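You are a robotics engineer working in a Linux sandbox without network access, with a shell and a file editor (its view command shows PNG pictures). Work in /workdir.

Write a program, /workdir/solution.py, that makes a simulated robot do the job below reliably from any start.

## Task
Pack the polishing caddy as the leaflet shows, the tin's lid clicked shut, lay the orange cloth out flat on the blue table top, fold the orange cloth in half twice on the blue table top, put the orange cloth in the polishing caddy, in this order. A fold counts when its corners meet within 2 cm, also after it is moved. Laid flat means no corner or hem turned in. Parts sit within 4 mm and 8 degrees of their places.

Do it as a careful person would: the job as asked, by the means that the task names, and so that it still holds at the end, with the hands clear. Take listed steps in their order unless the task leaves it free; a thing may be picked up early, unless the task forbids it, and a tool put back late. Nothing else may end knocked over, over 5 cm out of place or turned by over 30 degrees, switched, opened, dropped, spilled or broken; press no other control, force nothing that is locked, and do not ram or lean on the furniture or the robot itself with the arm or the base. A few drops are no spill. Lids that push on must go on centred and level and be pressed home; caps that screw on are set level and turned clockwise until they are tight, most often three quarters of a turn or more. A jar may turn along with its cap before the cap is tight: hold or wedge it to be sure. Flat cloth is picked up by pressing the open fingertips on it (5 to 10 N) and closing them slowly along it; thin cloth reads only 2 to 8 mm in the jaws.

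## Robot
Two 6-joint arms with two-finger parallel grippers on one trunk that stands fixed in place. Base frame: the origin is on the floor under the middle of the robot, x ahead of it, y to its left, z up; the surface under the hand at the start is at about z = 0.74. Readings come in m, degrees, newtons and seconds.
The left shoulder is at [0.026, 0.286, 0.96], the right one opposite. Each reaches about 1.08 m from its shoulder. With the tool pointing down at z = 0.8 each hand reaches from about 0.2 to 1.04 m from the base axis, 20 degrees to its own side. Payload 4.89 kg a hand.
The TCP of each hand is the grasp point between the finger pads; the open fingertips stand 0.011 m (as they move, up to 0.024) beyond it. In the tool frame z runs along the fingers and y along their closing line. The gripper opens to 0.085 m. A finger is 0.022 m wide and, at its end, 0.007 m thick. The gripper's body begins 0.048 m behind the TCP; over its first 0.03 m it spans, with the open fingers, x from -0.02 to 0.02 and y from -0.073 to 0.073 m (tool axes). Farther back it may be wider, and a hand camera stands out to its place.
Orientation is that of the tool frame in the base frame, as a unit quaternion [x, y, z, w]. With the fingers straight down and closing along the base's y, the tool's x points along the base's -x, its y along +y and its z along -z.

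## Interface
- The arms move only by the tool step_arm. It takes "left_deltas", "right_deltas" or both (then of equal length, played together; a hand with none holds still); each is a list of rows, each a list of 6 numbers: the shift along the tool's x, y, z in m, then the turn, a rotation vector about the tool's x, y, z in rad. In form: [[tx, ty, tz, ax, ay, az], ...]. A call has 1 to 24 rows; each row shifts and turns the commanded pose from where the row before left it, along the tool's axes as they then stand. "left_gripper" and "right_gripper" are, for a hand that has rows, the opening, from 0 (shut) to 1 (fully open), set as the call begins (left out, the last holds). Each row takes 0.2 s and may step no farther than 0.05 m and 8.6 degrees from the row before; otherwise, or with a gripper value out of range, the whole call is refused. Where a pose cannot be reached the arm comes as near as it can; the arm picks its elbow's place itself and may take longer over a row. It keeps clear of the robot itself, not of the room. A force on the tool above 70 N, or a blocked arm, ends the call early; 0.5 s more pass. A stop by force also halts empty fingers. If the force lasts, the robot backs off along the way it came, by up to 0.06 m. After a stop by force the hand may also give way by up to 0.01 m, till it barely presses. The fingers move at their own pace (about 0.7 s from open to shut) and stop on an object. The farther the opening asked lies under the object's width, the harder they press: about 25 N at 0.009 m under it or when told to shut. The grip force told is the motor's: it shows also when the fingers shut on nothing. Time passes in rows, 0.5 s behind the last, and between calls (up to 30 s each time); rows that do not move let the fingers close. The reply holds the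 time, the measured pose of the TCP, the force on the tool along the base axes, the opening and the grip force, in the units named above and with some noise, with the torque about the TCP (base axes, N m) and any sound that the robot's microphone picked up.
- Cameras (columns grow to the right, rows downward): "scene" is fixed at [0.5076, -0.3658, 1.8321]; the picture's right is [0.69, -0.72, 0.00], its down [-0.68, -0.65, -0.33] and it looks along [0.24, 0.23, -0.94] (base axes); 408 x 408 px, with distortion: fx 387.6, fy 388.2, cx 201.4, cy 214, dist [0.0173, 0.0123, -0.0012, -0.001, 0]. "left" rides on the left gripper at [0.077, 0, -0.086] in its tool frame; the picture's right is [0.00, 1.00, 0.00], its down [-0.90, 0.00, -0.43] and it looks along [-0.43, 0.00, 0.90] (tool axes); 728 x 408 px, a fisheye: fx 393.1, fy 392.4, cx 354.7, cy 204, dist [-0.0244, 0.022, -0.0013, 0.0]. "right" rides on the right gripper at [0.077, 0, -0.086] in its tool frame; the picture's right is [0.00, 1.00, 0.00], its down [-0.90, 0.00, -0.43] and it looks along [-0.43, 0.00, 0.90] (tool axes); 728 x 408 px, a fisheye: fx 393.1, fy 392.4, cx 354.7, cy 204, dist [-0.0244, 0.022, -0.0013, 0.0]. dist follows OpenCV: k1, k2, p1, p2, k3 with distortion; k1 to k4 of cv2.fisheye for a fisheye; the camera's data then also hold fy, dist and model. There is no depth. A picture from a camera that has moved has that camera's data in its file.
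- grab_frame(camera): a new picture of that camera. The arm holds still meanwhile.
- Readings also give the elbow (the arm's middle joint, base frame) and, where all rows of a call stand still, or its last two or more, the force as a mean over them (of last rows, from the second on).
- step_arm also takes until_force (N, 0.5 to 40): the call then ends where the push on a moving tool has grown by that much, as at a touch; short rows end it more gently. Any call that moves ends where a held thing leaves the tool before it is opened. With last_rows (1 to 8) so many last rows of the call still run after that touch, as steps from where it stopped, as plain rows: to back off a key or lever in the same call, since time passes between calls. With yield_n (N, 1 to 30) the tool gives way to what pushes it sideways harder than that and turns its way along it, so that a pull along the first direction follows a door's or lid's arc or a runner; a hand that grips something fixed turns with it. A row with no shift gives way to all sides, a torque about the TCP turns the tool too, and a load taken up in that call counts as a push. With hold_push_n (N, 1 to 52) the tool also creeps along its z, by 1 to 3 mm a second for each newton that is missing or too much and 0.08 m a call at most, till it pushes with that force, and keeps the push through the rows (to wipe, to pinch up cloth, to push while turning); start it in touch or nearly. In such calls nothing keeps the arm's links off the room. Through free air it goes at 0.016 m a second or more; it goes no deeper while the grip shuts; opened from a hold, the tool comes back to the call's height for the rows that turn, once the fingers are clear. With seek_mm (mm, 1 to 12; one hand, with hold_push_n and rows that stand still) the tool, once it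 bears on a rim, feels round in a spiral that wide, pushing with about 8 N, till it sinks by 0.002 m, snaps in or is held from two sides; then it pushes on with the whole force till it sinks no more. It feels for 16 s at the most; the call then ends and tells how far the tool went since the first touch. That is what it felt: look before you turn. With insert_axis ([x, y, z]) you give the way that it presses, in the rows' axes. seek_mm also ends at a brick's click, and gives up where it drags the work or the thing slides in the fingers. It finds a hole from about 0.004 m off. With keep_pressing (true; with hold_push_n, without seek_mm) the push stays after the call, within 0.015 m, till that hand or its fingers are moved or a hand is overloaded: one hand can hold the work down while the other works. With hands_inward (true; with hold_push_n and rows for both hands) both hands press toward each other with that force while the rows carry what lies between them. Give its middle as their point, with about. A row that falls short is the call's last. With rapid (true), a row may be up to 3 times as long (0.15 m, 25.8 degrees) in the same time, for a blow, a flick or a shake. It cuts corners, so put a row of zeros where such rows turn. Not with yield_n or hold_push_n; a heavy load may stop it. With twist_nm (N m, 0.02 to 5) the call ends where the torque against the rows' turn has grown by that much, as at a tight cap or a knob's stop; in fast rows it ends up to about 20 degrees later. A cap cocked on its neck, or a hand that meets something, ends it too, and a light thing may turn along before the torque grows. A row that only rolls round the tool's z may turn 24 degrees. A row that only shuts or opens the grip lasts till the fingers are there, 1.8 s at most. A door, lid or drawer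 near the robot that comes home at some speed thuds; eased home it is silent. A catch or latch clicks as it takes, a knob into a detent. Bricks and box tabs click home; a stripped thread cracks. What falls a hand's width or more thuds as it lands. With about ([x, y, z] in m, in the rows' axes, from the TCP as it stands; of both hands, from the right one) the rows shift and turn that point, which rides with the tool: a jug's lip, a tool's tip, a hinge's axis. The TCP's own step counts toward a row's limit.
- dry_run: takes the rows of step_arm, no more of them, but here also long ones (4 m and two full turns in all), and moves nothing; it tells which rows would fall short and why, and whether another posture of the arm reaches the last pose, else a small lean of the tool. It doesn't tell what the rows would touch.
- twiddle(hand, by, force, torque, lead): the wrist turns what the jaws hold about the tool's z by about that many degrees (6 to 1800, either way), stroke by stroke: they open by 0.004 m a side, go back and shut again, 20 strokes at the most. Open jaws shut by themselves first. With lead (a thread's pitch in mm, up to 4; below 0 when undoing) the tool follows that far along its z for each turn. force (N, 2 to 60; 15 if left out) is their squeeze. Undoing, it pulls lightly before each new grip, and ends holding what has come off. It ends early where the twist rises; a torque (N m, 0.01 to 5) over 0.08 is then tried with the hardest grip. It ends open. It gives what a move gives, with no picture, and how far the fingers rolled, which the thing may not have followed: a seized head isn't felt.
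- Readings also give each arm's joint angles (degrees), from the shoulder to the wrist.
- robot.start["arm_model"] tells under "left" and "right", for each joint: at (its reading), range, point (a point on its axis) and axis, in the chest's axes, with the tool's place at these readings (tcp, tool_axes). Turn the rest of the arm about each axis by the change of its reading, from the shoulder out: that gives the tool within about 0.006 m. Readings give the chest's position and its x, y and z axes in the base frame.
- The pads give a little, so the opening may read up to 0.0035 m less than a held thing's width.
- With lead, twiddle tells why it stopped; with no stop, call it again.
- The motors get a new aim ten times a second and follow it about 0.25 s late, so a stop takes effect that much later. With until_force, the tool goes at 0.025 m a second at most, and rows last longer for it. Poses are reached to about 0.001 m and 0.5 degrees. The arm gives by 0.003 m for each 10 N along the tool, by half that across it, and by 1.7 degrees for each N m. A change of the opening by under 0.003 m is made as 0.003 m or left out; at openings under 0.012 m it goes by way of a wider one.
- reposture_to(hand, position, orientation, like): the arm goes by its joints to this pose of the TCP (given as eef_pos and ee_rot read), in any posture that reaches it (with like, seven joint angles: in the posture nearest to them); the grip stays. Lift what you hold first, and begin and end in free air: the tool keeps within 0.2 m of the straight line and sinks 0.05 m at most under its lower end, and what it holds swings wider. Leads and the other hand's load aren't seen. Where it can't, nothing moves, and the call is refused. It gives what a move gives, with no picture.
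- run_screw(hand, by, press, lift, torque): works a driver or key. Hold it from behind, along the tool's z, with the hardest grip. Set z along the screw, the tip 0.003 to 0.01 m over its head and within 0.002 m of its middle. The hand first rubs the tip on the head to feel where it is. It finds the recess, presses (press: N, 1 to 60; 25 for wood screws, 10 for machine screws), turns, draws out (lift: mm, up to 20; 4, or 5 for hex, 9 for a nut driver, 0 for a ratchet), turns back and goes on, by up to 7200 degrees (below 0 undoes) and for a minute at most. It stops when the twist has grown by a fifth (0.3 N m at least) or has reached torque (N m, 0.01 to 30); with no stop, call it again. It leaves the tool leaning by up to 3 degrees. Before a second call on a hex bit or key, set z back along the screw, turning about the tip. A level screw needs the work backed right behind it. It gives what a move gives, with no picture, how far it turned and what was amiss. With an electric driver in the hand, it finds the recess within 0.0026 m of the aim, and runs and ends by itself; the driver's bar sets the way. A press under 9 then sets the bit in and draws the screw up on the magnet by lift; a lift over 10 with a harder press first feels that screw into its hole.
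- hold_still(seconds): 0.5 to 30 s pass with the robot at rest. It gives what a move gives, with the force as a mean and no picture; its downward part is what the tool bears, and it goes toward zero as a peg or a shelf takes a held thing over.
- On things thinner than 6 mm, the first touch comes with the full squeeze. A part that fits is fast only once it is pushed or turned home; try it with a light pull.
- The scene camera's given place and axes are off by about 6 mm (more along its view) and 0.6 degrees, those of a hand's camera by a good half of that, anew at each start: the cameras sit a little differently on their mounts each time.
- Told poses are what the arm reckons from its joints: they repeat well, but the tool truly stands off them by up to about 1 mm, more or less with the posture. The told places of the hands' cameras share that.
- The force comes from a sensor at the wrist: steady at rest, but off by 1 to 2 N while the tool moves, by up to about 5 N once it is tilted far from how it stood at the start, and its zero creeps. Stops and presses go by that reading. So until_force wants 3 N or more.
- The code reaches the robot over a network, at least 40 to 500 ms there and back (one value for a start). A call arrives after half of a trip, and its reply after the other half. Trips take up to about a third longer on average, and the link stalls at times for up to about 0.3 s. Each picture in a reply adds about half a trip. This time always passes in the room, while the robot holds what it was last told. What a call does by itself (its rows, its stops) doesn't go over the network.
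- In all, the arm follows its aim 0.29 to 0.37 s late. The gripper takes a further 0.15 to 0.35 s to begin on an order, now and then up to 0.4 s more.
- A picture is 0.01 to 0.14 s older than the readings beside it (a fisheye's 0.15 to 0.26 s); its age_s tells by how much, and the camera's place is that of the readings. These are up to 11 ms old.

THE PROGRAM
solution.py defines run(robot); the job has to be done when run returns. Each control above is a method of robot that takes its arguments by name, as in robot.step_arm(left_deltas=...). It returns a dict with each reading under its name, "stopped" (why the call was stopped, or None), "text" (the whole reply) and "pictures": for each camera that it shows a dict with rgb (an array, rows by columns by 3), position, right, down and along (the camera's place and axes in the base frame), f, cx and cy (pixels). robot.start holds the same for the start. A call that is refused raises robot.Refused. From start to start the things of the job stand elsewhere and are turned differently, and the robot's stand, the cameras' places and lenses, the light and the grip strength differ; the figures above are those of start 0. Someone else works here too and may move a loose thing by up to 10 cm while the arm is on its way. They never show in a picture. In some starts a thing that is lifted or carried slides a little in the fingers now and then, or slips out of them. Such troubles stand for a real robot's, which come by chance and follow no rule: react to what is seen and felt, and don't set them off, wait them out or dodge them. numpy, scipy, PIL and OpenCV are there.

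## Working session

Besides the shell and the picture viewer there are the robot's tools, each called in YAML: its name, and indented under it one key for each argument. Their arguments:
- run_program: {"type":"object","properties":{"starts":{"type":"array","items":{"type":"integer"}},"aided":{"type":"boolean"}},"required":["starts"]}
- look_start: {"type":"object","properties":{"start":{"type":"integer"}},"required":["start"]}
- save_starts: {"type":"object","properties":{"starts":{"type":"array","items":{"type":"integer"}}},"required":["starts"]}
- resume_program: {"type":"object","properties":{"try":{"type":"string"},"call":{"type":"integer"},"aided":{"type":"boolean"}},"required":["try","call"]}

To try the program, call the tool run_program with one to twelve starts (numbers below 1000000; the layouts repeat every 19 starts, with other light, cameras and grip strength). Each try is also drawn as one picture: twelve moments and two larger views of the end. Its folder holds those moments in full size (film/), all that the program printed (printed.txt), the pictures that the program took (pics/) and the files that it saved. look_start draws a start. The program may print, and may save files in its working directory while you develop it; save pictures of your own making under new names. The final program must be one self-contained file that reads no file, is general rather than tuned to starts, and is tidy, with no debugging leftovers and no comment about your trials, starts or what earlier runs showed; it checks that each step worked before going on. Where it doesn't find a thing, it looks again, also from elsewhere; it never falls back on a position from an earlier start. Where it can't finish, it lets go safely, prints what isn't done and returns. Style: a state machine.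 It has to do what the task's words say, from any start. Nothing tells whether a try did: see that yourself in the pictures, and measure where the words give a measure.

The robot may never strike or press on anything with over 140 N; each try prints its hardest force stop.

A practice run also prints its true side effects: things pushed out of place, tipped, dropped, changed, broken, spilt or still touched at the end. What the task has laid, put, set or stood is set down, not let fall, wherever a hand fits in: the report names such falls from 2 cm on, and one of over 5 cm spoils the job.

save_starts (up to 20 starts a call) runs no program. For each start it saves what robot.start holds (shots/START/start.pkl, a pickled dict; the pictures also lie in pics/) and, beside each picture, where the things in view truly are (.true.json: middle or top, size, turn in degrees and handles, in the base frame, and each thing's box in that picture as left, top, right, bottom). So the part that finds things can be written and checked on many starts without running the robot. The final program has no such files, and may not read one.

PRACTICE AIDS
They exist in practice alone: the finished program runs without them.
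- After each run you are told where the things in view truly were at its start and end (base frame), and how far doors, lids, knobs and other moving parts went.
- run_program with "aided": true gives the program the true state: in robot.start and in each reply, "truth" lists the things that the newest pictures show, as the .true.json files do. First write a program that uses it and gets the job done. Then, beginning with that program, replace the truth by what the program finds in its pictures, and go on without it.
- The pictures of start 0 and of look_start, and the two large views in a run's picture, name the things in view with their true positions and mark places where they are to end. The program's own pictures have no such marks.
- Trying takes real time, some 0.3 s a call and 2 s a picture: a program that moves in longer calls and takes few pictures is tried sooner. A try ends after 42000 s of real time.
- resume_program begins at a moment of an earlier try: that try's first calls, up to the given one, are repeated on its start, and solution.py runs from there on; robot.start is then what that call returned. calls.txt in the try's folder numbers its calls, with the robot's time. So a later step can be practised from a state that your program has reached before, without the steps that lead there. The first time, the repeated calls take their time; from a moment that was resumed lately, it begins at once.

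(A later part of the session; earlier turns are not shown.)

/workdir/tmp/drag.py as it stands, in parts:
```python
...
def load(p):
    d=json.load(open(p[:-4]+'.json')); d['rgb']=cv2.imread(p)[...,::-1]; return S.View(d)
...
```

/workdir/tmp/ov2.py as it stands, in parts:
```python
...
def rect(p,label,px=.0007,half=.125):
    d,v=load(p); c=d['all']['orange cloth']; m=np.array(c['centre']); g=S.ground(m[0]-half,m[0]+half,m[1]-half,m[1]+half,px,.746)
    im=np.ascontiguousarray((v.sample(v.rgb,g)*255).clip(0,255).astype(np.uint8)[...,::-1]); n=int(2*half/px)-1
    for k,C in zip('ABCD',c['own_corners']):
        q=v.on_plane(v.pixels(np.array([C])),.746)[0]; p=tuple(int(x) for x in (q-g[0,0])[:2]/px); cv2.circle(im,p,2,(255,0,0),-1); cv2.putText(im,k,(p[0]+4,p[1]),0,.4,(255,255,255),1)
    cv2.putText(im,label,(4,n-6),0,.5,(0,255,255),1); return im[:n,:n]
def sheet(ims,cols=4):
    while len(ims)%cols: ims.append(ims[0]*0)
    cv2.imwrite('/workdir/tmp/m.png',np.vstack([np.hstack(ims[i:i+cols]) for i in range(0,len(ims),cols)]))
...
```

```bash
cd /workdir; cat src/motion.py
```

```text
"""Packs the polishing caddy, lays the cloth flat, folds it twice and lays it in the caddy's tray."""
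import re
from collections import Counter, namedtuple
from copy import copy
from itertools import combinations, product

import cv2
import numpy as np
from scipy.optimize import least_squares
from scipy.spatial.transform import Rotation

X, Y, Z = np.eye(3)
HANDS = ("left", "right")
TABLE = 0.74                      # height of the table top
FULL = 0.085                      # widest opening of the jaws
TIP = 0.0245                      # how far the shut fingertips stand beyond the TCP
DOWN = np.diag([-1.0, 1.0, -1.0])


class Trouble(Exception):
    """A step did not work out."""


# ---------------------------------------------------------------- geometry
# A pose is [x, y, z, yaw, lean_x, lean_y]: the TCP, the roll about the fingers and how many
# degrees the fingers lean from straight down toward the base's x and y.

def norm(v):
    return np.linalg.norm(v, axis=-1)


def unit(v):
    return np.asarray(v, float) / norm(v)


def at(v, z):
    return np.array([v[0], v[1], z], float)


def flat(v):
    return at(v, 0.0)


def heading(v):
    return np.degrees(np.arctan2(v[1], v[0]))


def toward(angle):
    return np.array([np.cos(np.radians(angle)), np.sin(np.radians(angle)), 0.0])


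def wrap(angle, period=360.0):
    return (angle + period / 2) % period - period / 2


def spin(degrees):
    return cv2.Rodrigues(np.radians(np.asarray(degrees, float)))[0]


def turn(angle):
    return spin(Z * angle)


def tip_reach(opening):
    """How far the fingertips stand beyond the TCP at this opening."""
    return TIP - 0.057 * (0.9956 - np.sqrt(1 - (opening / 0.114 - 0.094) ** 2))


def axes(pose):
    return spin([pose[5], -pose[4], 0.0]) @ turn(pose[3]) @ DOWN


def pose_at(point, yaw=0.0, lean=(0.0, 0.0), back=0.0):
    """The pose whose TCP stands `back` behind the point."""
    pose = np.array([*point, yaw, lean[0], lean[1]], float)
    pose[:3] -= axes(pose)[:, 2] * back
    return pose


def pose_of(point, frame, near_yaw, back=0.0):
    """As pose_at, for tool axes given as a matrix."""
    side = np.hypot(*frame[:2, 2])
    lean = frame[:2, 2] * np.degrees(np.arctan2(side, -frame[2, 2])) / max(side, 1e-9)
    yaw = heading((spin([-lean[1], lean[0], 0.0]) @ frame @ DOWN)[:, 0])
    return pose_at(point, near_yaw + wrap(yaw - near_yaw), lean, back)


def leaning(point, yaw, lean, back=0.0):
    """A pose that leans about the closing line of the fingers."""
    return pose_at(point, yaw, toward(yaw) * lean, back)


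def lean_of(pose):
    return pose[4:] @ toward(pose[3])[:2]


def shifted(pose, by):
    return np.r_[pose[:3] + by, pose[3:]]


def raised(pose, z):
    """The pose, lifted to the height z if it is lower."""
    return shifted(pose, Z * max(0.0, z - pose[2]))


def placed(points, pose):
    """From tool axes to the base frame."""
    return pose[:3] + points @ axes(pose).T


def box_points(xs, ys, zs):
    return np.stack(np.meshgrid(xs, ys, zs), -1).reshape(-1, 3)


def hand_points(opening):
    """Points on the outside of the fingers, the gripper, its camera and the wrist, in tool axes."""
    half, tip = opening / 2, tip_reach(opening)
    side = np.vstack([box_points([-0.011, 0, 0.011], [half, half + 0.008], [tip, tip - 0.018]),
                      box_points([-0.014, 0.014], [half, half + 0.02], [tip - 0.038]),
                      box_points([-0.02, 0, 0.02], [0.02, 0.035, 0.05 + half / 2], [-0.04, -0.07])])
    ring = np.array([toward(a) for a in range(0, 360, 30)])
    return np.vstack([side, side * [1, -1, 1],
                      box_points([0.058, 0.077, 0.096], [-0.018, 0.018], [-0.068, -0.1]),
                      box_points([-0.06], [-0.025, 0.025], [-0.08, -0.13]),
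                      *[ring * r - Z * z for r, z in ((0.04, 0.078), (0.045, 0.13), (0.06, 0.19), (0.065, 0.26))]])


def clearance(points, posts):
    """Least gap between points and upright posts, given as rows of x, y, radius and top."""
    if not len(posts):
        return 1.0
    beside = norm(points[:, None, :2] - posts[:, :2]) - posts[:, 2]
    return np.maximum(beside, points[:, None, 2] - posts[:, 3]).min()


# ---------------------------------------------------------------- the arms

MOST_TURN = np.radians(8.58)      # of one row
BOWL = np.array([-Z] + [toward(a) * r - Z * np.sqrt(1 - r * r) for a in range(0, 360, 60) for r in (0.7, 1.0)])


def deltas(poses):
    """The steps from each pose to the next, in tool axes."""
    return np.array([[*axes(a).T @ (b - a)[:3], *Rotation.from_matrix(axes(a).T @ axes(b)).as_rotvec()] for a, b in zip(poses, poses[1:])])


class Reach:
    """Tells from the arm's model whether it can take a pose, and where its wrist then is."""

    def __init__(self, start, hand):
        model = start["arm_model"][hand]
        p, normal = np.array(model["point"]), np.array(model["axis"][1])
        span = lambda a, b: norm((a - b) - normal * ((a - b) @ normal))
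        self.base = p[0] + start["chest position"]
        self.offset, self.forearm_offset = (p[5] - p[0]) @ normal, (p[4] - p[0]) @ normal
        self.length = span(p[3], p[1]) + span(p[4], p[3])
        self.link = span(at(p[6], p[5][2]), p[5])
        self.hand = p[5][2] - model["tcp"][2]

    def posture(self, pose):
        """The wrist seen from the shoulder, the heading of the arm's plane and the way of the wrist's link."""
        z = axes(pose)[:, 2]
        wrist = pose[:3] - self.hand * z - self.base
        plane = heading(wrist) - np.degrees(np.arcsin(np.clip(self.offset / np.hypot(*wrist[:2]), -1, 1)))
        return wrist, plane, unit(-z[2] * toward(plane) + (z @ toward(plane)) * Z)

    def spare_length(self, wrist, plane, link):
        end = wrist - self.link * link
        return self.length - np.hypot(end @ toward(plane), end[2])

    def spare(self, pose):
        """Length that the arm has to spare at this pose; below zero as well if the wrist cannot roll so far."""
        x, _, z = axes(pose).T
        wrist, plane, link = self.posture(pose)
        roll = np.degrees(np.arctan2(np.cross(link, x) @ z, -link @ x))
        roll = pose[3] - plane + wrap(roll - pose[3] + plane)
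        return min(self.spare_length(wrist, plane, link), (170 - abs(roll)) * 0.002, np.hypot(*wrist[:2]) - 0.22)

    def nearest(self, pose):
        """The pose, drawn toward the shoulder if it is too far out."""
        lack = max(0.0, 0.015 - self.spare_length(*self.posture(pose)))
        return shifted(pose, unit(flat(self.base - pose[:3])) * lack * 1.2)

    def wrist_points(self, pose):
        """Points on the underside of the wrist's housings, which hang low when the hand is slanted."""
        wrist, plane, link = self.posture(pose)
        side = toward(plane + 90) * (self.forearm_offset - self.offset)
        end = wrist + self.base - self.link * link
        middles = np.array([end + side * k for k in (0.9, 0.45, 0.0)] + [end + link * self.link * k for k in (0.6, 1.2)])
        return np.vstack([(middles[:, None] + 0.05 * BOWL).reshape(-1, 3), end + side + 0.07 * BOWL])


class Arms:
    """Moves the hands through poses in the base frame and keeps the newest readings."""

    def __init__(self, robot):
        self.robot, self.last = robot, robot.start
        self.reach = {h: Reach(robot.start, h) for h in HANDS}
        self.aim = {h: np.zeros(6) for h in HANDS}
        self.aim = {h: self.measured(h) for h in HANDS}
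        self.adrift = set()       # hands whose aim is only estimated, after a stop or a push
        self.clicked = False

    def take(self, reply):
        self.last = reply
        self.clicked |= bool(re.search("heard:.*(snap|click)", reply["text"]))

    def measured(self, hand):
        frame = Rotation.from_quat(self.last[hand + "_ee_rot"]).as_matrix()
        return pose_of(self.last[hand + "_eef_pos"], frame, self.aim[hand][3])

    def force(self, hand):
        return np.array(self.last[hand + "_ft_force"])

    def width(self, hand):
        return self.last[hand + "_width"]

    def path(self, waypoints, step, angle):
        now = {h: self.aim[h] for h in waypoints[0]}
        path = {h: [] for h in now}
        for goal in waypoints:
            length = max(max(norm((goal[h] - now[h])[:3]) / step, norm((goal[h] - now[h])[3:]) / angle) for h in now)
            count = max(1, int(np.ceil(length - 1e-6)))
            while max(norm(deltas(np.linspace(now[h], goal[h], count + 1))[:, 3:]).max() for h in now) > MOST_TURN:
                count += 1
            for h in now:
                path[h] += list(np.linspace(now[h], goal[h], count + 1)[1:])
            now = goal
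        return path

    def move(self, *waypoints, step=0.048, angle=8.0, grip=None, **options):
        """Goes through waypoints ({hand: pose}). Returns False if the robot stopped it on the way."""
        path = self.path(waypoints, step, angle)
        for first in range(0, len(next(iter(path.values()))), 24):
            part = {h: poses[first:first + 24] for h, poses in path.items()}
            orders = {h + "_deltas": deltas([self.aim[h], *poses]).tolist() for h, poses in part.items()}
            if grip is not None:
                orders.update({h + "_gripper": float(np.clip(grip / FULL, 0, 1)) for h in part})
            self.take(self.robot.step_arm(**orders, **options))
            short = "out of reach" in self.last["text"]
            for h, poses in part.items():
                self.keep_track(h, poses[-1], short or self.last["stopped"], "hold_push_n" in options)
            if short:
                raise Trouble("an arm could not reach a pose")
            if self.last["stopped"]:
                return False
        return True

    def keep_track(self, hand, goal, cut_short, pushed):
        """Works out where the hand is commanded to be: a stop or a push leaves that off the goal."""
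        self.aim[hand] = goal
        seen, give = self.measured(hand), 0.0003 * self.force(hand)
        loaded = norm(self.force(hand)) > 3
        if cut_short:
            turned = norm((seen - goal)[3:]) > 1.5
            self.aim[hand] = shifted(seen if turned else np.r_[seen[:3], goal[3:]], -give * loaded)
            self.adrift.add(hand)
        elif pushed:
            along = axes(seen)[:, 2]
            self.aim[hand] = shifted(goal, along * (((seen - goal)[:3] - give) @ along))
            self.adrift.add(hand)

    def rest(self):
        """Waits till the hands are at rest; those in free air then take their aim from where they stand."""
        self.take(self.robot.hold_still(seconds=0.5))
        for hand in [h for h in self.adrift if norm(self.force(h)) < 3]:
            self.aim[hand] = np.r_[self.measured(hand)[:3], self.aim[hand][3:]]
            self.adrift.remove(hand)

    def go(self, *waypoints, **options):
        """A move through free air, which nothing should stop."""
        if not self.move(*waypoints, **options):
            raise Trouble(self.last["stopped"])

    def stay(self, hands, rows=1, **options):
        return self.move(*[{h: self.aim[h] for h in hands}] * rows, **options)

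    def nudge(self, hands, by, **options):
        return self.move({h: shifted(self.aim[h], by) for h in hands}, **options)
```

```bash
cd /workdir; python3 an25.py 032 033 034 | cut -c1-220; ls tmp/src_* -d; ls tmp/*.py | head -80; grep -n "def page_turn" -A18 runs/034_start94/solution.py
```

```text
032/88   pre  +3,+10,-13  -1, +8,-11 | lift  +2,+12,+24  -0, +8,+29 | 1st  -0,+18,+21  -2,+14,+29 | shut  -1,+12,+18  -2, +6,+23 | drag  -3 | f2 A -6 B -5 | sw A -6 B -5, -5
033/109  pre  +0, +4, -7  +4, +2, +1 | lift  +0,+10,+22  +7, +7,+22 | 1st  -2,+17,+18  +5,+10,+22 | shut  -2,+12,+16  +6, +7,+19 | drag +31 | f2 A -0 B -3 | sw A -3 B -3, -7
033/102  pre  +1, +2,-10  -1, +2, -7 | lift  +0, +6,+21  -1, +6,+23 | 1st  -2,+18,+19  -1,+14,+26 | shut  -3,+10,+15  -2, +6,+19 | drag  -2 | f2 A -4 B -4 | sw A -4 B -3, -6
032/86   pre  +1, -1, -8  -3, +0, -6 | lift  -0, +2,+23  -2, +4,+24 | 1st  -0, +7,+21  -2, +8,+24 | shut  -1, +5,+18  -3, +4,+20 | drag  +0 | f2 A -0 B -1 | sw A -1 B -2, -6
032/84   pre  +0, +2, -7  -3, +1, -6 | lift  +1, +5,+23  +0, +5,+26 | 1st  +1, +8,+23  -1, +6,+26 | shut  +1, +5,+20  -1, +4,+23 | drag  -0 | f2 A -2 B -0 | sw A -3 B -0,-11
032/87   pre  +3, +1,-10  -0, +1, -4 | lift  +1, +4,+21  +1, +5,+22 | 1st  -0, +8,+20  -0, +8,+22 | shut  -2, +7,+16  -1, +6,+18 | drag  -1 | f2 A +1 B -1 | sw A +1 B -0, -7
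033/99   pre  +6, +1, -2  +4, +2, +6 | lift  +8, +5,+18  +8, +5,+21 | 1st  +6,+13,+19  +8,+10,+25 | shut  +6, +9,+15  +8, +5,+19 | drag +18 | f2 A -8 B -1 | sw A -8 B -0, -3
033/97   pre  +0, +1, -5  +0, +0, -2 | lift  +3, +8,+25  +5, +6,+28 | 1st  +3,+17,+25  +5,+15,+31 | shut  +0,+10,+18  +2, +5,+22 | drag  -5 | f2 A +0 B +0 | sw A +1 B +0, -5
034/107  pre  +1, +2,-12  -3, +2, -8 | lift  -3, +6,+18  -3, +6,+20 | 1st  -3, +8,+17  -4, +7,+21 | shut  -4, +7,+16  -4, +5,+18 | drag  -2 | f2 A -0 B +0 | sw A +0 B +0, -1
034/117  pre  +3, -1, -6  +2, +0, -2 | lift  +5, +4,+22  +5, +5,+23 | 1st  +4,+12,+21  +5,+11,+25 | shut  +2, +7,+17  +4, +5,+19 | drag +12 | f2 A -3 B +1 | sw A -5 B +1, -6
032/85   pre  -2, +0, -5  -4, -1, -2 | lift  +2, +6,+26  +2, +5,+29 | 1st  -0,+19,+23  +0,+16,+31 | shut  -2,+11,+18  -2, +6,+23 | drag  +2 | f2 A -1 B +0 | sw A -1 B +1, -7
034/110  pre  -0, +1,-11  -3, +2, -7 | lift  -2, +4,+19  -3, +6,+20 | 1st  -4,+12,+18  -4,+10,+21 | shut  -4, +7,+14  -4, +6,+17 | drag  -0 | f2 A +0 B +1 | sw A +0 B +1, +0
032/89   pre  +2, +1, -7  +1, +1, -3 | lift  +4, +8,+25  +5, +7,+27 | 1st  +2,+19,+22  +3,+14,+29 | shut  -0,+11,+17  +3, +6,+21 | drag  -2 | f2 A +1 B +1 | sw A -0 B +1, -2
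034/105  pre  +1, +4, -9  -1, +0, -4 | lift  +1, +8,+23  +2, +5,+26 | 1st  +1,+17,+22  +2,+13,+30 | shut  -1,+11,+17  +1, +5,+22 | drag  +1 | f2 A -3 B +0 | sw A -2 B +1, -6
034/104  pre  +1, +5,-11  +0, +2, -6 | lift  +1, +8,+21  +1, +6,+24 | 1st  -1,+18,+18  +1,+12,+27 | shut  -1,+12,+15  +0, +7,+20 | drag  -4 | f2 A +3 B +2 | sw A +4 B +2, -7
032/82   pre  -2, -1, -6  -5, -1, -4 | lift  -1, +2,+23  -3, +4,+25 | 1st  -1, +9,+23  -3,+10,+28 | shut  -2, +6,+20  -4, +4,+22 | drag  +2 | f2 A +1 B +3 | sw A +0 B +2, -8
033/106  pre  +1, +1, -4  +0, -3, +6 | lift  +5, +7,+25  +6, +3,+28 | 1st  +5, +8,+25  +7, +4,+29 | shut  +3, +8,+19  +4, +2,+24 | drag  +8 | f2 A -3 B +2 | sw A -3 B +2, -8
033/83   pre  +4, +1, -5  +1, +2, -3 | lift  +5, +5,+22  +4, +7,+24 | 1st  +6,+13,+23  +6,+12,+27 | shut  +3, +9,+17  +4, +6,+20 | drag +12 | f2 A-11 B -0 | sw A-11 B +2, -5
034/112  pre  +3, +4, -6  +2, +3, +5 | lift  +2, +9,+17  +4, +7,+19 | 1st  +2,+13,+18  +4, +9,+21 | shut  +1,+10,+14  +3, +7,+17 | drag +10 | f2 A -6 B +1 | sw A -4 B +3, -8
032/95   pre  -1, -1, -6  -3, +0, -1 | lift  -1, +4,+21  -1, +5,+23 | 1st  -1,+10,+22  -1,+10,+26 | shut  -2, +7,+17  -3, +5,+19 | drag  +4 | f2 A +4 B +3 | sw A +2 B +3, -8
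034/101  pre  -0, -0, -5  -3, +0, +6 | lift  +2, +6,+24  +1, +6,+26 | 1st  +2,+14,+25  +1,+12,+29 | shut  -0, +6,+18  -0, +4,+21 | drag  -2 | f2 A +1 B +3 | sw A +1 B +3, -5
034/108  pre  +1, +0, -7  -0, -1, -2 | lift  +3, +5,+24  +4, +4,+26 | 1st  +1,+17,+23  +3,+12,+30 | shut  -0, +9,+17  +2, +5,+22 | drag  -2 | f2 A +5 B +4 | sw A +4 B +3, +3
033/100  pre  -2, +5, -8  -5, +1, -5 | lift  -2, +7,+22  -2, +6,+26 | 1st  -2, +8,+22  -2, +6,+27 | shut  -3,+10,+19  -3, +6,+23 | drag  -0 | f2 A +4 B +3 | sw A +4 B +4, -6
034/103  pre  +1, +5, -7  -1, +0, -3 | lift  +3,+10,+25  +4, +7,+29 | 1st  +0,+19,+20  +3,+13,+30 | shut  +0,+14,+16  +1, +6,+22 | drag  -6 | f2 A +3 B +4 | sw A +3 B +4, +2
034/96   pre  +2, -2, -6  -0, +0, -3 | lift  +4, +3,+23  +2, +5,+24 | 1st  +4,+11,+26  +4,+11,+29 | shut  +2, +5,+19  +2, +4,+21 | drag  +3 | f2 A +2 B +4 | sw A +2 B +4, -5
034/94   pre  +4, +2, -5  +2, +2, -1 | lift  +4, +8,+17  +4, +8,+19 | 1st  +4,+10,+17  +4,+10,+20 | shut  +2, +8,+14  +4, +6,+16 | drag +10 | f2 A -4 B -2 | sw A +2 B +5, -3
032/91   pre  +3, -0, -5  +1, +2, +6 | lift  +7, +7,+26  +6, +8,+27 | 1st  +6,+15,+25  +6,+16,+28 | shut  +3, +8,+20  +5, +7,+21 | drag  +8 | f2 A -6 B +2 | sw A -3 B +5, +0
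034/116  pre  -2, +2, -7  -3, +2, -3 | lift  -2, +7,+22  -1, +6,+24 | 1st  -3,+14,+22  -2,+12,+26 | shut  -4, +9,+17  -3, +6,+20 | drag  -1 | f2 A +6 B +5 | sw A +6 B +5, -0
033/98   pre  +1, +2, -6  +5, +1, +6 | lift  +6, +9,+28 +11, +7,+26 | 1st  +7,+11,+28 +12, +8,+27 | shut  +3, +7,+21  +8, +5,+22 | drag +38 | f2 A +7 B +7 | sw A +6 B +5, +3
032/93   pre  +4, +1, -4  +2, +2, +6 | lift  +8, +6,+24  +8, +7,+26 | 1st  +9,+10,+25  +9,+10,+27 | shut  +5, +8,+19  +7, +6,+21 | drag +10 | f2 A -2 B +5 | sw A -1 B +6, -2
033/114  pre  -2, +4, -9  -1, -1, -3 | lift  -3, +8,+18  -0, +3,+22 | 1st  -3,+11,+18  -0, +5,+25 | shut  -4,+11,+14  -0, +3,+20 | drag  +1 | f2 A +8 B +7 | sw A +7 B +7, -8
032/90   pre  -3, +7,-11  -5, +4, -7 | lift  -3, +8,+20  -4, +7,+24 | 1st  -5,+20,+18  -5,+15,+27 | shut  -5,+14,+15  -5, +7,+21 | drag  +2 | f2 A+11 B+10 | sw A+11 B+10, -3
033/115  pre  -1, +8,-15  +2, +2, +0 | lift  -5,+12,+16  +3, +6,+20 | 1st  -5,+15,+15  +3, +6,+19 | shut  -6,+13,+13  +4, +5,+19 | drag +20 | f2 A +2 B+11 | sw A +1 B+11, -5
033/96   pre  +8, -1, +5 +16, +7, +1 | lift +10, +3,+19 +14, +7, +2 | 1st +10,+15,+20 +16, +7, +1 | shut  +8,+10,+14 +14, +7, +2 | drag  +4 | f2 A+144 B+137 | sw A+139 B+135,-99
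tmp/src_022
tmp/src_024pre
tmp/src_028
tmp/src_029
tmp/src_031
tmp/src_035
tmp/src_038
tmp/src_042
tmp/a14.py
tmp/a6.py
tmp/c1.py
tmp/c2.py
tmp/c3.py
tmp/c4.py
tmp/c5.py
tmp/c6.py
tmp/c7.py
tmp/c8.py
tmp/c9.py
tmp/chk35.py
tmp/chk38.py
tmp/chk42.py
tmp/d36.py
tmp/drag.py
tmp/e1.py
tmp/e2.py
tmp/e3.py
tmp/e5.py
tmp/e6.py
tmp/ed.py
tmp/ed42.py
tmp/ed43.py
tmp/edge0.py
tmp/f1.py
tmp/f2.py
tmp/g.py
tmp/g1.py
tmp/g2.py
tmp/g3.py
tmp/g4.py
tmp/h0.py
tmp/h1.py
tmp/h2.py
tmp/h3.py
tmp/hang.py
tmp/k.py
tmp/k2.py
tmp/k3.py
tmp/l1.py
tmp/l2.py
tmp/l3.py
tmp/l4.py
tmp/lay41.py
tmp/lay43.py
tmp/lf.py
tmp/m35.py
tmp/m43.py
tmp/mk16.py
tmp/mk17.py
tmp/mk18.py
tmp/mu.py
tmp/ov.py
tmp/ov2.py
tmp/ovu.py
tmp/pt.py
tmp/s1.py
tmp/s2.py
tmp/s3.py
tmp/s4.py
tmp/s5.py
tmp/solution_038.py
tmp/solution_042.py
tmp/sub.py
tmp/t.py
tmp/t17.py
tmp/t19.py
tmp/t2.py
tmp/t3.py
tmp/t4.py
tmp/t5.py
tmp/t7.py
tmp/t8.py
tmp/v1.py
tmp/v10.py
tmp/v2.py
tmp/v3.py
tmp/v4.py
tmp/v5.py
1364:def page_turn(edge, near, far, last_tilt):
1365-    """Waypoints on which both hands carry the strip's overhanging end over to its far end."""
1366-    along, waypoints = unit((far - near).sum(0)), [{} for _ in range(25)]
1367-    across = np.cross(Z, along)
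1368-    for hand, side, corner, goal in zip(("right", "left"), (1, -1), near, far):
1369-        start = np.array([edge - OFF_EDGE, corner[1] + side * 0.018, TABLE + 0.008])
1370-        beyond, inset = (start - goal) @ along + CLOTH + 0.0095, (start - corner) @ across - 0.004 * (side > 0)
1371-        end = at(goal - along * beyond + across * inset, TABLE + 0.014)
1372-        for waypoint, t in zip(waypoints, np.linspace(0, 1, len(waypoints))):
1373-            bearing = side * (BEARING + (180 - 2 * BEARING) * t)
1374-            share = 0.25 * (1 - np.cos(np.pi * t)) + 0.5 * t
1375-            tip = start + (end - start) * share + Z * 0.1 * (share / 0.36) ** 0.8 * abs((1 - share) / 0.64) ** 1.45
1376-            waypoint[hand] = slanted(tip, bearing, TILT + (last_tilt - TILT) * t, bearing + 90 - side * 180 * t)
1377-    return waypoints
1378-
1379-
1380-def dangling(clamp, tip, angle, bend, tilt):
1381-    """The waypoint of the hand that holds the packet's corner, turned by angle and bent down along the diagonal."""
1382-    yaw = BEARING + clamp.roll
```

```bash
cd /workdir; python3 an25.py 036 | cut -c1-220; grep -h "^VAR" runs/036_start*/log.txt | head -20;  for s in 16 35 54 73 92 111 130 149 168 187 206 225; do echo -n "$s: "; grep -h "^VAR" runs/043_start$s/log.txt; done
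```

```text
036/111  pre -14, +1, -6 +24,+18, +2 | lift -12, +2,+27 +20,+18, +3 | 1st -12, +4,+26 +22,+19, +1 | shut -12, +3,+24 +22,+22, +1 | drag  -2 | f2 A-10 B-107 | sw A -5 B-102,+116
036/225  pre -16, +0, -8 +18,+22, +2 | lift -15, +5,+27 +17,+22, +4 | 1st -17,+10,+25 +17,+23, +1 | shut -17, +5,+21 +16,+22, +3 | drag  -5 | f2 A +5 B-20 | sw A+11 B-19,+11
036/92   pre  -3,+15,-20  -3,+13,-19 | lift  -3,+22,+13  -3,+14,+11 | 1st  -4,+21,+13  -3,+13,+12 | shut  -7,+14,+11  -6, +7,+17 | drag  -0 | f2 A +7 B -1 | sw A-26 B -7,-15
036/35   pre  -0,+19,-19  -1,+16,-17 | lift  -2,+21,+11  -1,+17,+12 | 1st  -3,+20,+12  -0,+16,+12 | shut  -7,+15,+14  -8, +9,+19 | drag  +1 | f2 A -6 B -6 | sw A -6 B -5, -8
036/73   pre  -1,+14,-18  -2,+12,-17 | lift  +0,+19,+17  -2,+12,+14 | 1st  -5,+18,+18  -8,+13,+23 | shut  -6,+14,+13  -8, +8,+18 | drag  +1 | f2 A -4 B -4 | sw A -4 B -3, -4
036/130  pre  +1,+19,-21  -0,+18,-19 | lift  -0,+21, +9  -0,+17,+11 | 1st  -1,+20,+10  -0,+17,+12 | shut  -2,+19,+11  +4,+16,+11 | drag  -3 | f2 A -1 B -1 | sw A +8 B+12, +2
036/54   pre  -6, +9,-14  -8, +5,-11 | lift  -8, +9,+21 -10, +6,+23 | 1st -10,+18,+16 -10,+12,+26 | shut -12,+15,+14 -10, +6,+21 | drag  +1 | f2 A+12 B+11 | sw A+12 B+12,-12
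036/149  pre  -2,+14,-16  -5,+11,-14 | lift  -5,+14,+21  -8, +9,+25 | 1st  -6,+16,+20  -9,+12,+26 | shut  -8,+13,+15  -9, +8,+20 | drag  +2 | f2 A+19 B +7 | sw A+23 B+13, -7
036/168  pre  -1, +5,-13  -4, +2,-11 | lift  -3, +7,+19  -5, +6,+23 | 1st  -4,+15,+18  -6,+11,+25 | shut  -5,+11,+14  -6, +5,+19 | drag  +1 | f2 A +6 B +7 | sw A+11 B+21, -0
036/206  pre  -0, +5,-13  -3, +2,-10 | lift  -2, +6,+19  -4, +5,+23 | 1st  -3,+15,+19  -4,+11,+26 | shut  -3,+11,+15  -5, +6,+20 | drag  +1 | f2 A +4 B +2 | sw A+15 B+21, -3
036/187  pre  -3,+18,-18  -3,+16,-16 | lift  -3,+21,+15  -3,+15,+15 | 1st  -8,+23,+16 -10,+11,+24 | shut  -9,+19,+13 -10, +7,+22 | drag  +1 | f2 A +4 B +5 | sw A+10 B+25, -3
VAR {'H': 0.135, 'p': 2, 'lb': 0.007, 'out': 0.026, 'flip': 0, 'drag': 0.01}
VAR {'H': 0.135, 'p': 2, 'lb': 0.007, 'out': 0.026, 'flip': 1, 'drag': 0.035}
VAR {'H': 0.135, 'p': 2, 'lb': 0.007, 'out': 0.026, 'flip': 1, 'drag': 0.01}
VAR {'H': None, 'p': 0, 'lb': 0.007, 'out': 0.026, 'flip': 0, 'drag': 0.035}
VAR {'H': 0.135, 'p': 1.4, 'lb': 0.007, 'out': 0.026, 'flip': 0, 'drag': 0.035}
VAR {'H': 0.135, 'p': 1.4, 'lb': 0.007, 'out': 0.026, 'flip': 0, 'drag': 0.01}
VAR {'H': 0.135, 'p': 1.4, 'lb': 0.007, 'out': 0.026, 'flip': 1, 'drag': 0.035}
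VAR {'H': 0.135, 'p': 1.4, 'lb': 0.007, 'out': 0.026, 'flip': 1, 'drag': 0.01}
VAR {'H': None, 'p': 0, 'lb': 0.007, 'out': 0.026, 'flip': 0, 'drag': 0.01}
VAR {'H': None, 'p': 0, 'lb': 0.007, 'out': 0.026, 'flip': 1, 'drag': 0.035}
VAR {'H': None, 'p': 0, 'lb': 0.007, 'out': 0.026, 'flip': 1, 'drag': 0.01}
VAR {'H': 0.135, 'p': 2, 'lb': 0.007, 'out': 0.026, 'flip': 0, 'drag': 0.035}
16: VAR {'H': (0.105, 0.13), 'over': 0.004, 'T': ['cur', 'late', 'chi', 'early', 'sideM'], 'end': 'late'}
35: VAR {'H': (0.1, 0.14), 'over': 0.004, 'T': ['late', 'p12', 'latechi', 'sideP', 'p1'], 'end': 'latechi'}
54: VAR {'H': (0.105, 0.13), 'over': 0.009, 'T': ['p12', 'chi', 'chi0', 'sideM', 'far'], 'end': 'p12'}
73: VAR {'H': (0.105, 0.13), 'over': 0.004, 'T': ['chi', 'latechi', 'B45', 'p1', 'cur'], 'end': 'chi'}
92: VAR {'H': (0.1, 0.14), 'over': 0.004, 'T': ['latechi', 'chi0', 'early', 'far', 'late'], 'end': 'late'}
111: VAR {'H': (0.105, 0.13), 'over': 0.009, 'T': ['chi0', 'B45', 'sideP', 'cur', 'p12'], 'end': 'latechi'}
130: VAR {'H': (0.105, 0.13), 'over': 0.004, 'T': ['B45', 'early', 'sideM', 'late', 'chi'], 'end': 'p12'}
149: VAR {'H': (0.1, 0.14), 'over': 0.004, 'T': ['early', 'sideP', 'p1', 'p12', 'latechi'], 'end': 'chi'}
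168: VAR {'H': (0.105, 0.13), 'over': 0.009, 'T': ['sideP', 'sideM', 'far', 'chi', 'chi0'], 'end': 'late'}
187: VAR {'H': (0.105, 0.13), 'over': 0.004, 'T': ['sideM', 'p1', 'cur', 'latechi', 'B45'], 'end': 'latechi'}
206: VAR {'H': (0.1, 0.14), 'over': 0.004, 'T': ['p1', 'far', 'late', 'chi0', 'early'], 'end': 'p12'}
225: VAR {'H': (0.105, 0.13), 'over': 0.009, 'T': ['far', 'cur', 'p12', 'B45', 'sideP'], 'end': 'chi'}
```

```bash
cd /workdir; python3 - <<'EOF'
import json,glob,pickle
f=sorted(glob.glob('shots/1000/pics/*scene*.true.json'))[0]
d=json.load(open(f))
for t in (d if isinstance(d,list) else d.get('things',d)):
    if 'cloth' in str(t)[:200]: print(t if not isinstance(d,dict) or isinstance(t,dict) else d[t])
c=pickle.load(open('runs/044_start187/p09_end_r.pkl','rb'))['all']['orange cloth']; print(c)
EOF
cat src/job.py
```

```text
{'name': 'orange cloth', 'centre': [0.632, 0.081, 0.743], 'corners': [[0.487, 0.182, 0.741], [0.536, -0.122, 0.747], [0.794, 0.122, 0.757], [0.791, 0.225, 0.741]], 'top_z': 0.763, 'own_corners': [[0.487, 0.182, 0.741], [0.536, -0.122, 0.747], [0.606, 0.172, 0.742], [0.791, 0.225, 0.741]], 'lies_open': 0.64, 'box': [137, 185, 215, 287]}
{'name': 'orange cloth', 'centre': [0.807, -0.383, 0.748], 'corners': [[0.701, -0.342, 0.745], [0.757, -0.486, 0.745], [0.905, -0.432, 0.755], [0.848, -0.283, 0.761]], 'top_z': 0.768, 'own_corners': [[0.713, -0.336, 0.75], [0.701, -0.342, 0.745], [0.714, -0.334, 0.747], [0.718, -0.334, 0.745]], 'lies_open': 0.28}


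# ---------------------------------------------------------------- the whole job

MOST_STEPS, MOST_TROUBLES = 90, 10


class Job(Packing, Folding):
    """The state machine: each state is a method that returns the name of the next one, or None at the end."""

    def __init__(self, robot):
        super().__init__(robot)
        self.troubles, self.checks, self.stowed = 0, 0, False

    def let_everything_go(self):
        """Lowers what the hands hold till it rests, opens them and takes them up."""
        arms = self.arms
        for hand in HANDS:
            if self.grip is not None and hand == self.plan.hand or 0.001 < arms.width(hand) < 0.012:
                arms.nudge([hand], Z * min(0.0, TABLE + 0.012 - tip_of(arms.aim[hand])[2]), until_force=4, step=0.02)
        self.grip = None
        for hand in HANDS:
            arms.stay([hand], grip=min(FULL, arms.width(hand) + 0.025))
        for hand in HANDS:
            arms.move({hand: raised(arms.aim[hand], CRUISE)}, step=0.025)

    def recover(self):
        """Frees the hands after a step has failed, so that the work can go on from a new look at the table."""
        self.arms.rest()
        if self.grip is not None and not self.still_holding():
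            self.scene.parts.pop(self.name)
            self.grip = None
        if self.grip is not None and self.troubles % 3:
            return "set_down"
        self.let_everything_go()
        return "survey"

    def check_all(self):
        """Looks into the caddy, from more sides if need be, to see that everything is in its place."""
        scene, views, seen = self.scene, [], {TIN}
        self.checks += 1
        self.park("left")
        for yaw in (0, 70, -70):
            self.hop({"right": overlook(scene.caddy, 0.34, yaw)})
            views.append(self.look("right"))
            bare = copy(views[-1])
            bare.hide_colour("cloth")
            scene.update_caddy([bare])
            seen |= {name for name in PARTS if name not in seen and sure(fit_seat(views[-1:], scene.caddy, name), 0.65)}
            cloth = find_cloth(views, scene.caddy)
            scene.cloth = cloth or scene.cloth
            self.stowed = bool(cloth and has_shape(cloth, PACKET) and scene.in_tray(cloth.corners, 0.012))
            if self.stowed and len(seen) == len(PARTS):
                break
        scene.packed = [name for name in scene.packed if name in seen]
        return "fetch" if scene.loose() and self.checks < 3 else None

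    def undone(self):
        tasks = {f"the {name} is not in its place": name in self.scene.packed for name in PARTS}
        tasks.update({"the cloth is not laid flat": self.shape is not None, "the cloth is not folded twice": self.shape == PACKET,
                      "the cloth does not lie folded in the caddy": self.stowed})
        return [task for task, done in tasks.items() if not done]

    def run(self):
        state = "survey"
        for _ in range(MOST_STEPS):
            try:
                state = getattr(self, state)()
            except Exception as trouble:
                print(f"{state} failed: {trouble}")
                state, self.troubles = "recover", self.troubles + 1
            if state is None or self.troubles > MOST_TROUBLES:
                break
        try:
            if state is not None:
                self.let_everything_go()
            self.park(*HANDS)
        except (Trouble, self.robot.Refused) as trouble:
            print(f"The hands are not parked: {trouble}")
        print("Not done: " + "; ".join(self.undone()) + "." if self.undone() else "The job is done.")


def run(robot):
    Job(robot).run()
```

```bash
cd /workdir; ls runs/043_start111/*.pkl | head -30; python3 - <<'EOF'
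import sys,glob,re
sys.argv=['x']
exec(open('/workdir/tmp/ov2.py').read().split("if __name__")[0])
ims=[]
for run,s in (('043',111),('043',206),('043',54),('043',168),('043',92),('043',35)):
    for tag in ('fold_again','end'):
        P=sorted(glob.glob(f'/workdir/runs/{run}_start{s}/p*_{tag}_*.pkl'),key=lambda s:int(re.search(r'/p(\d+)_',s)[1]))
        ims.append(rect(P[-1],f'{run}/{s} {tag}'))
sheet(ims)
EOF
```

```text
runs/043_start111/p00_inspect_cloth_l.pkl
runs/043_start111/p01_spread_l.pkl
runs/043_start111/p02_fold_once_r.pkl
runs/043_start111/p03_fold_once_l.pkl
runs/043_start111/p04_fold_once_l.pkl
runs/043_start111/p05_pull_strip_l.pkl
runs/043_start111/p06_fold_again_l.pkl
runs/043_start111/p07_swing_packet_l.pkl
runs/043_start111/p08_laid0_l.pkl
runs/043_start111/p09_laid1_l.pkl
runs/043_start111/p10_laid2_l.pkl
runs/043_start111/p11_laid3_l.pkl
runs/043_start111/p12_laid4_l.pkl
runs/043_start111/p13_end_r.pkl
```

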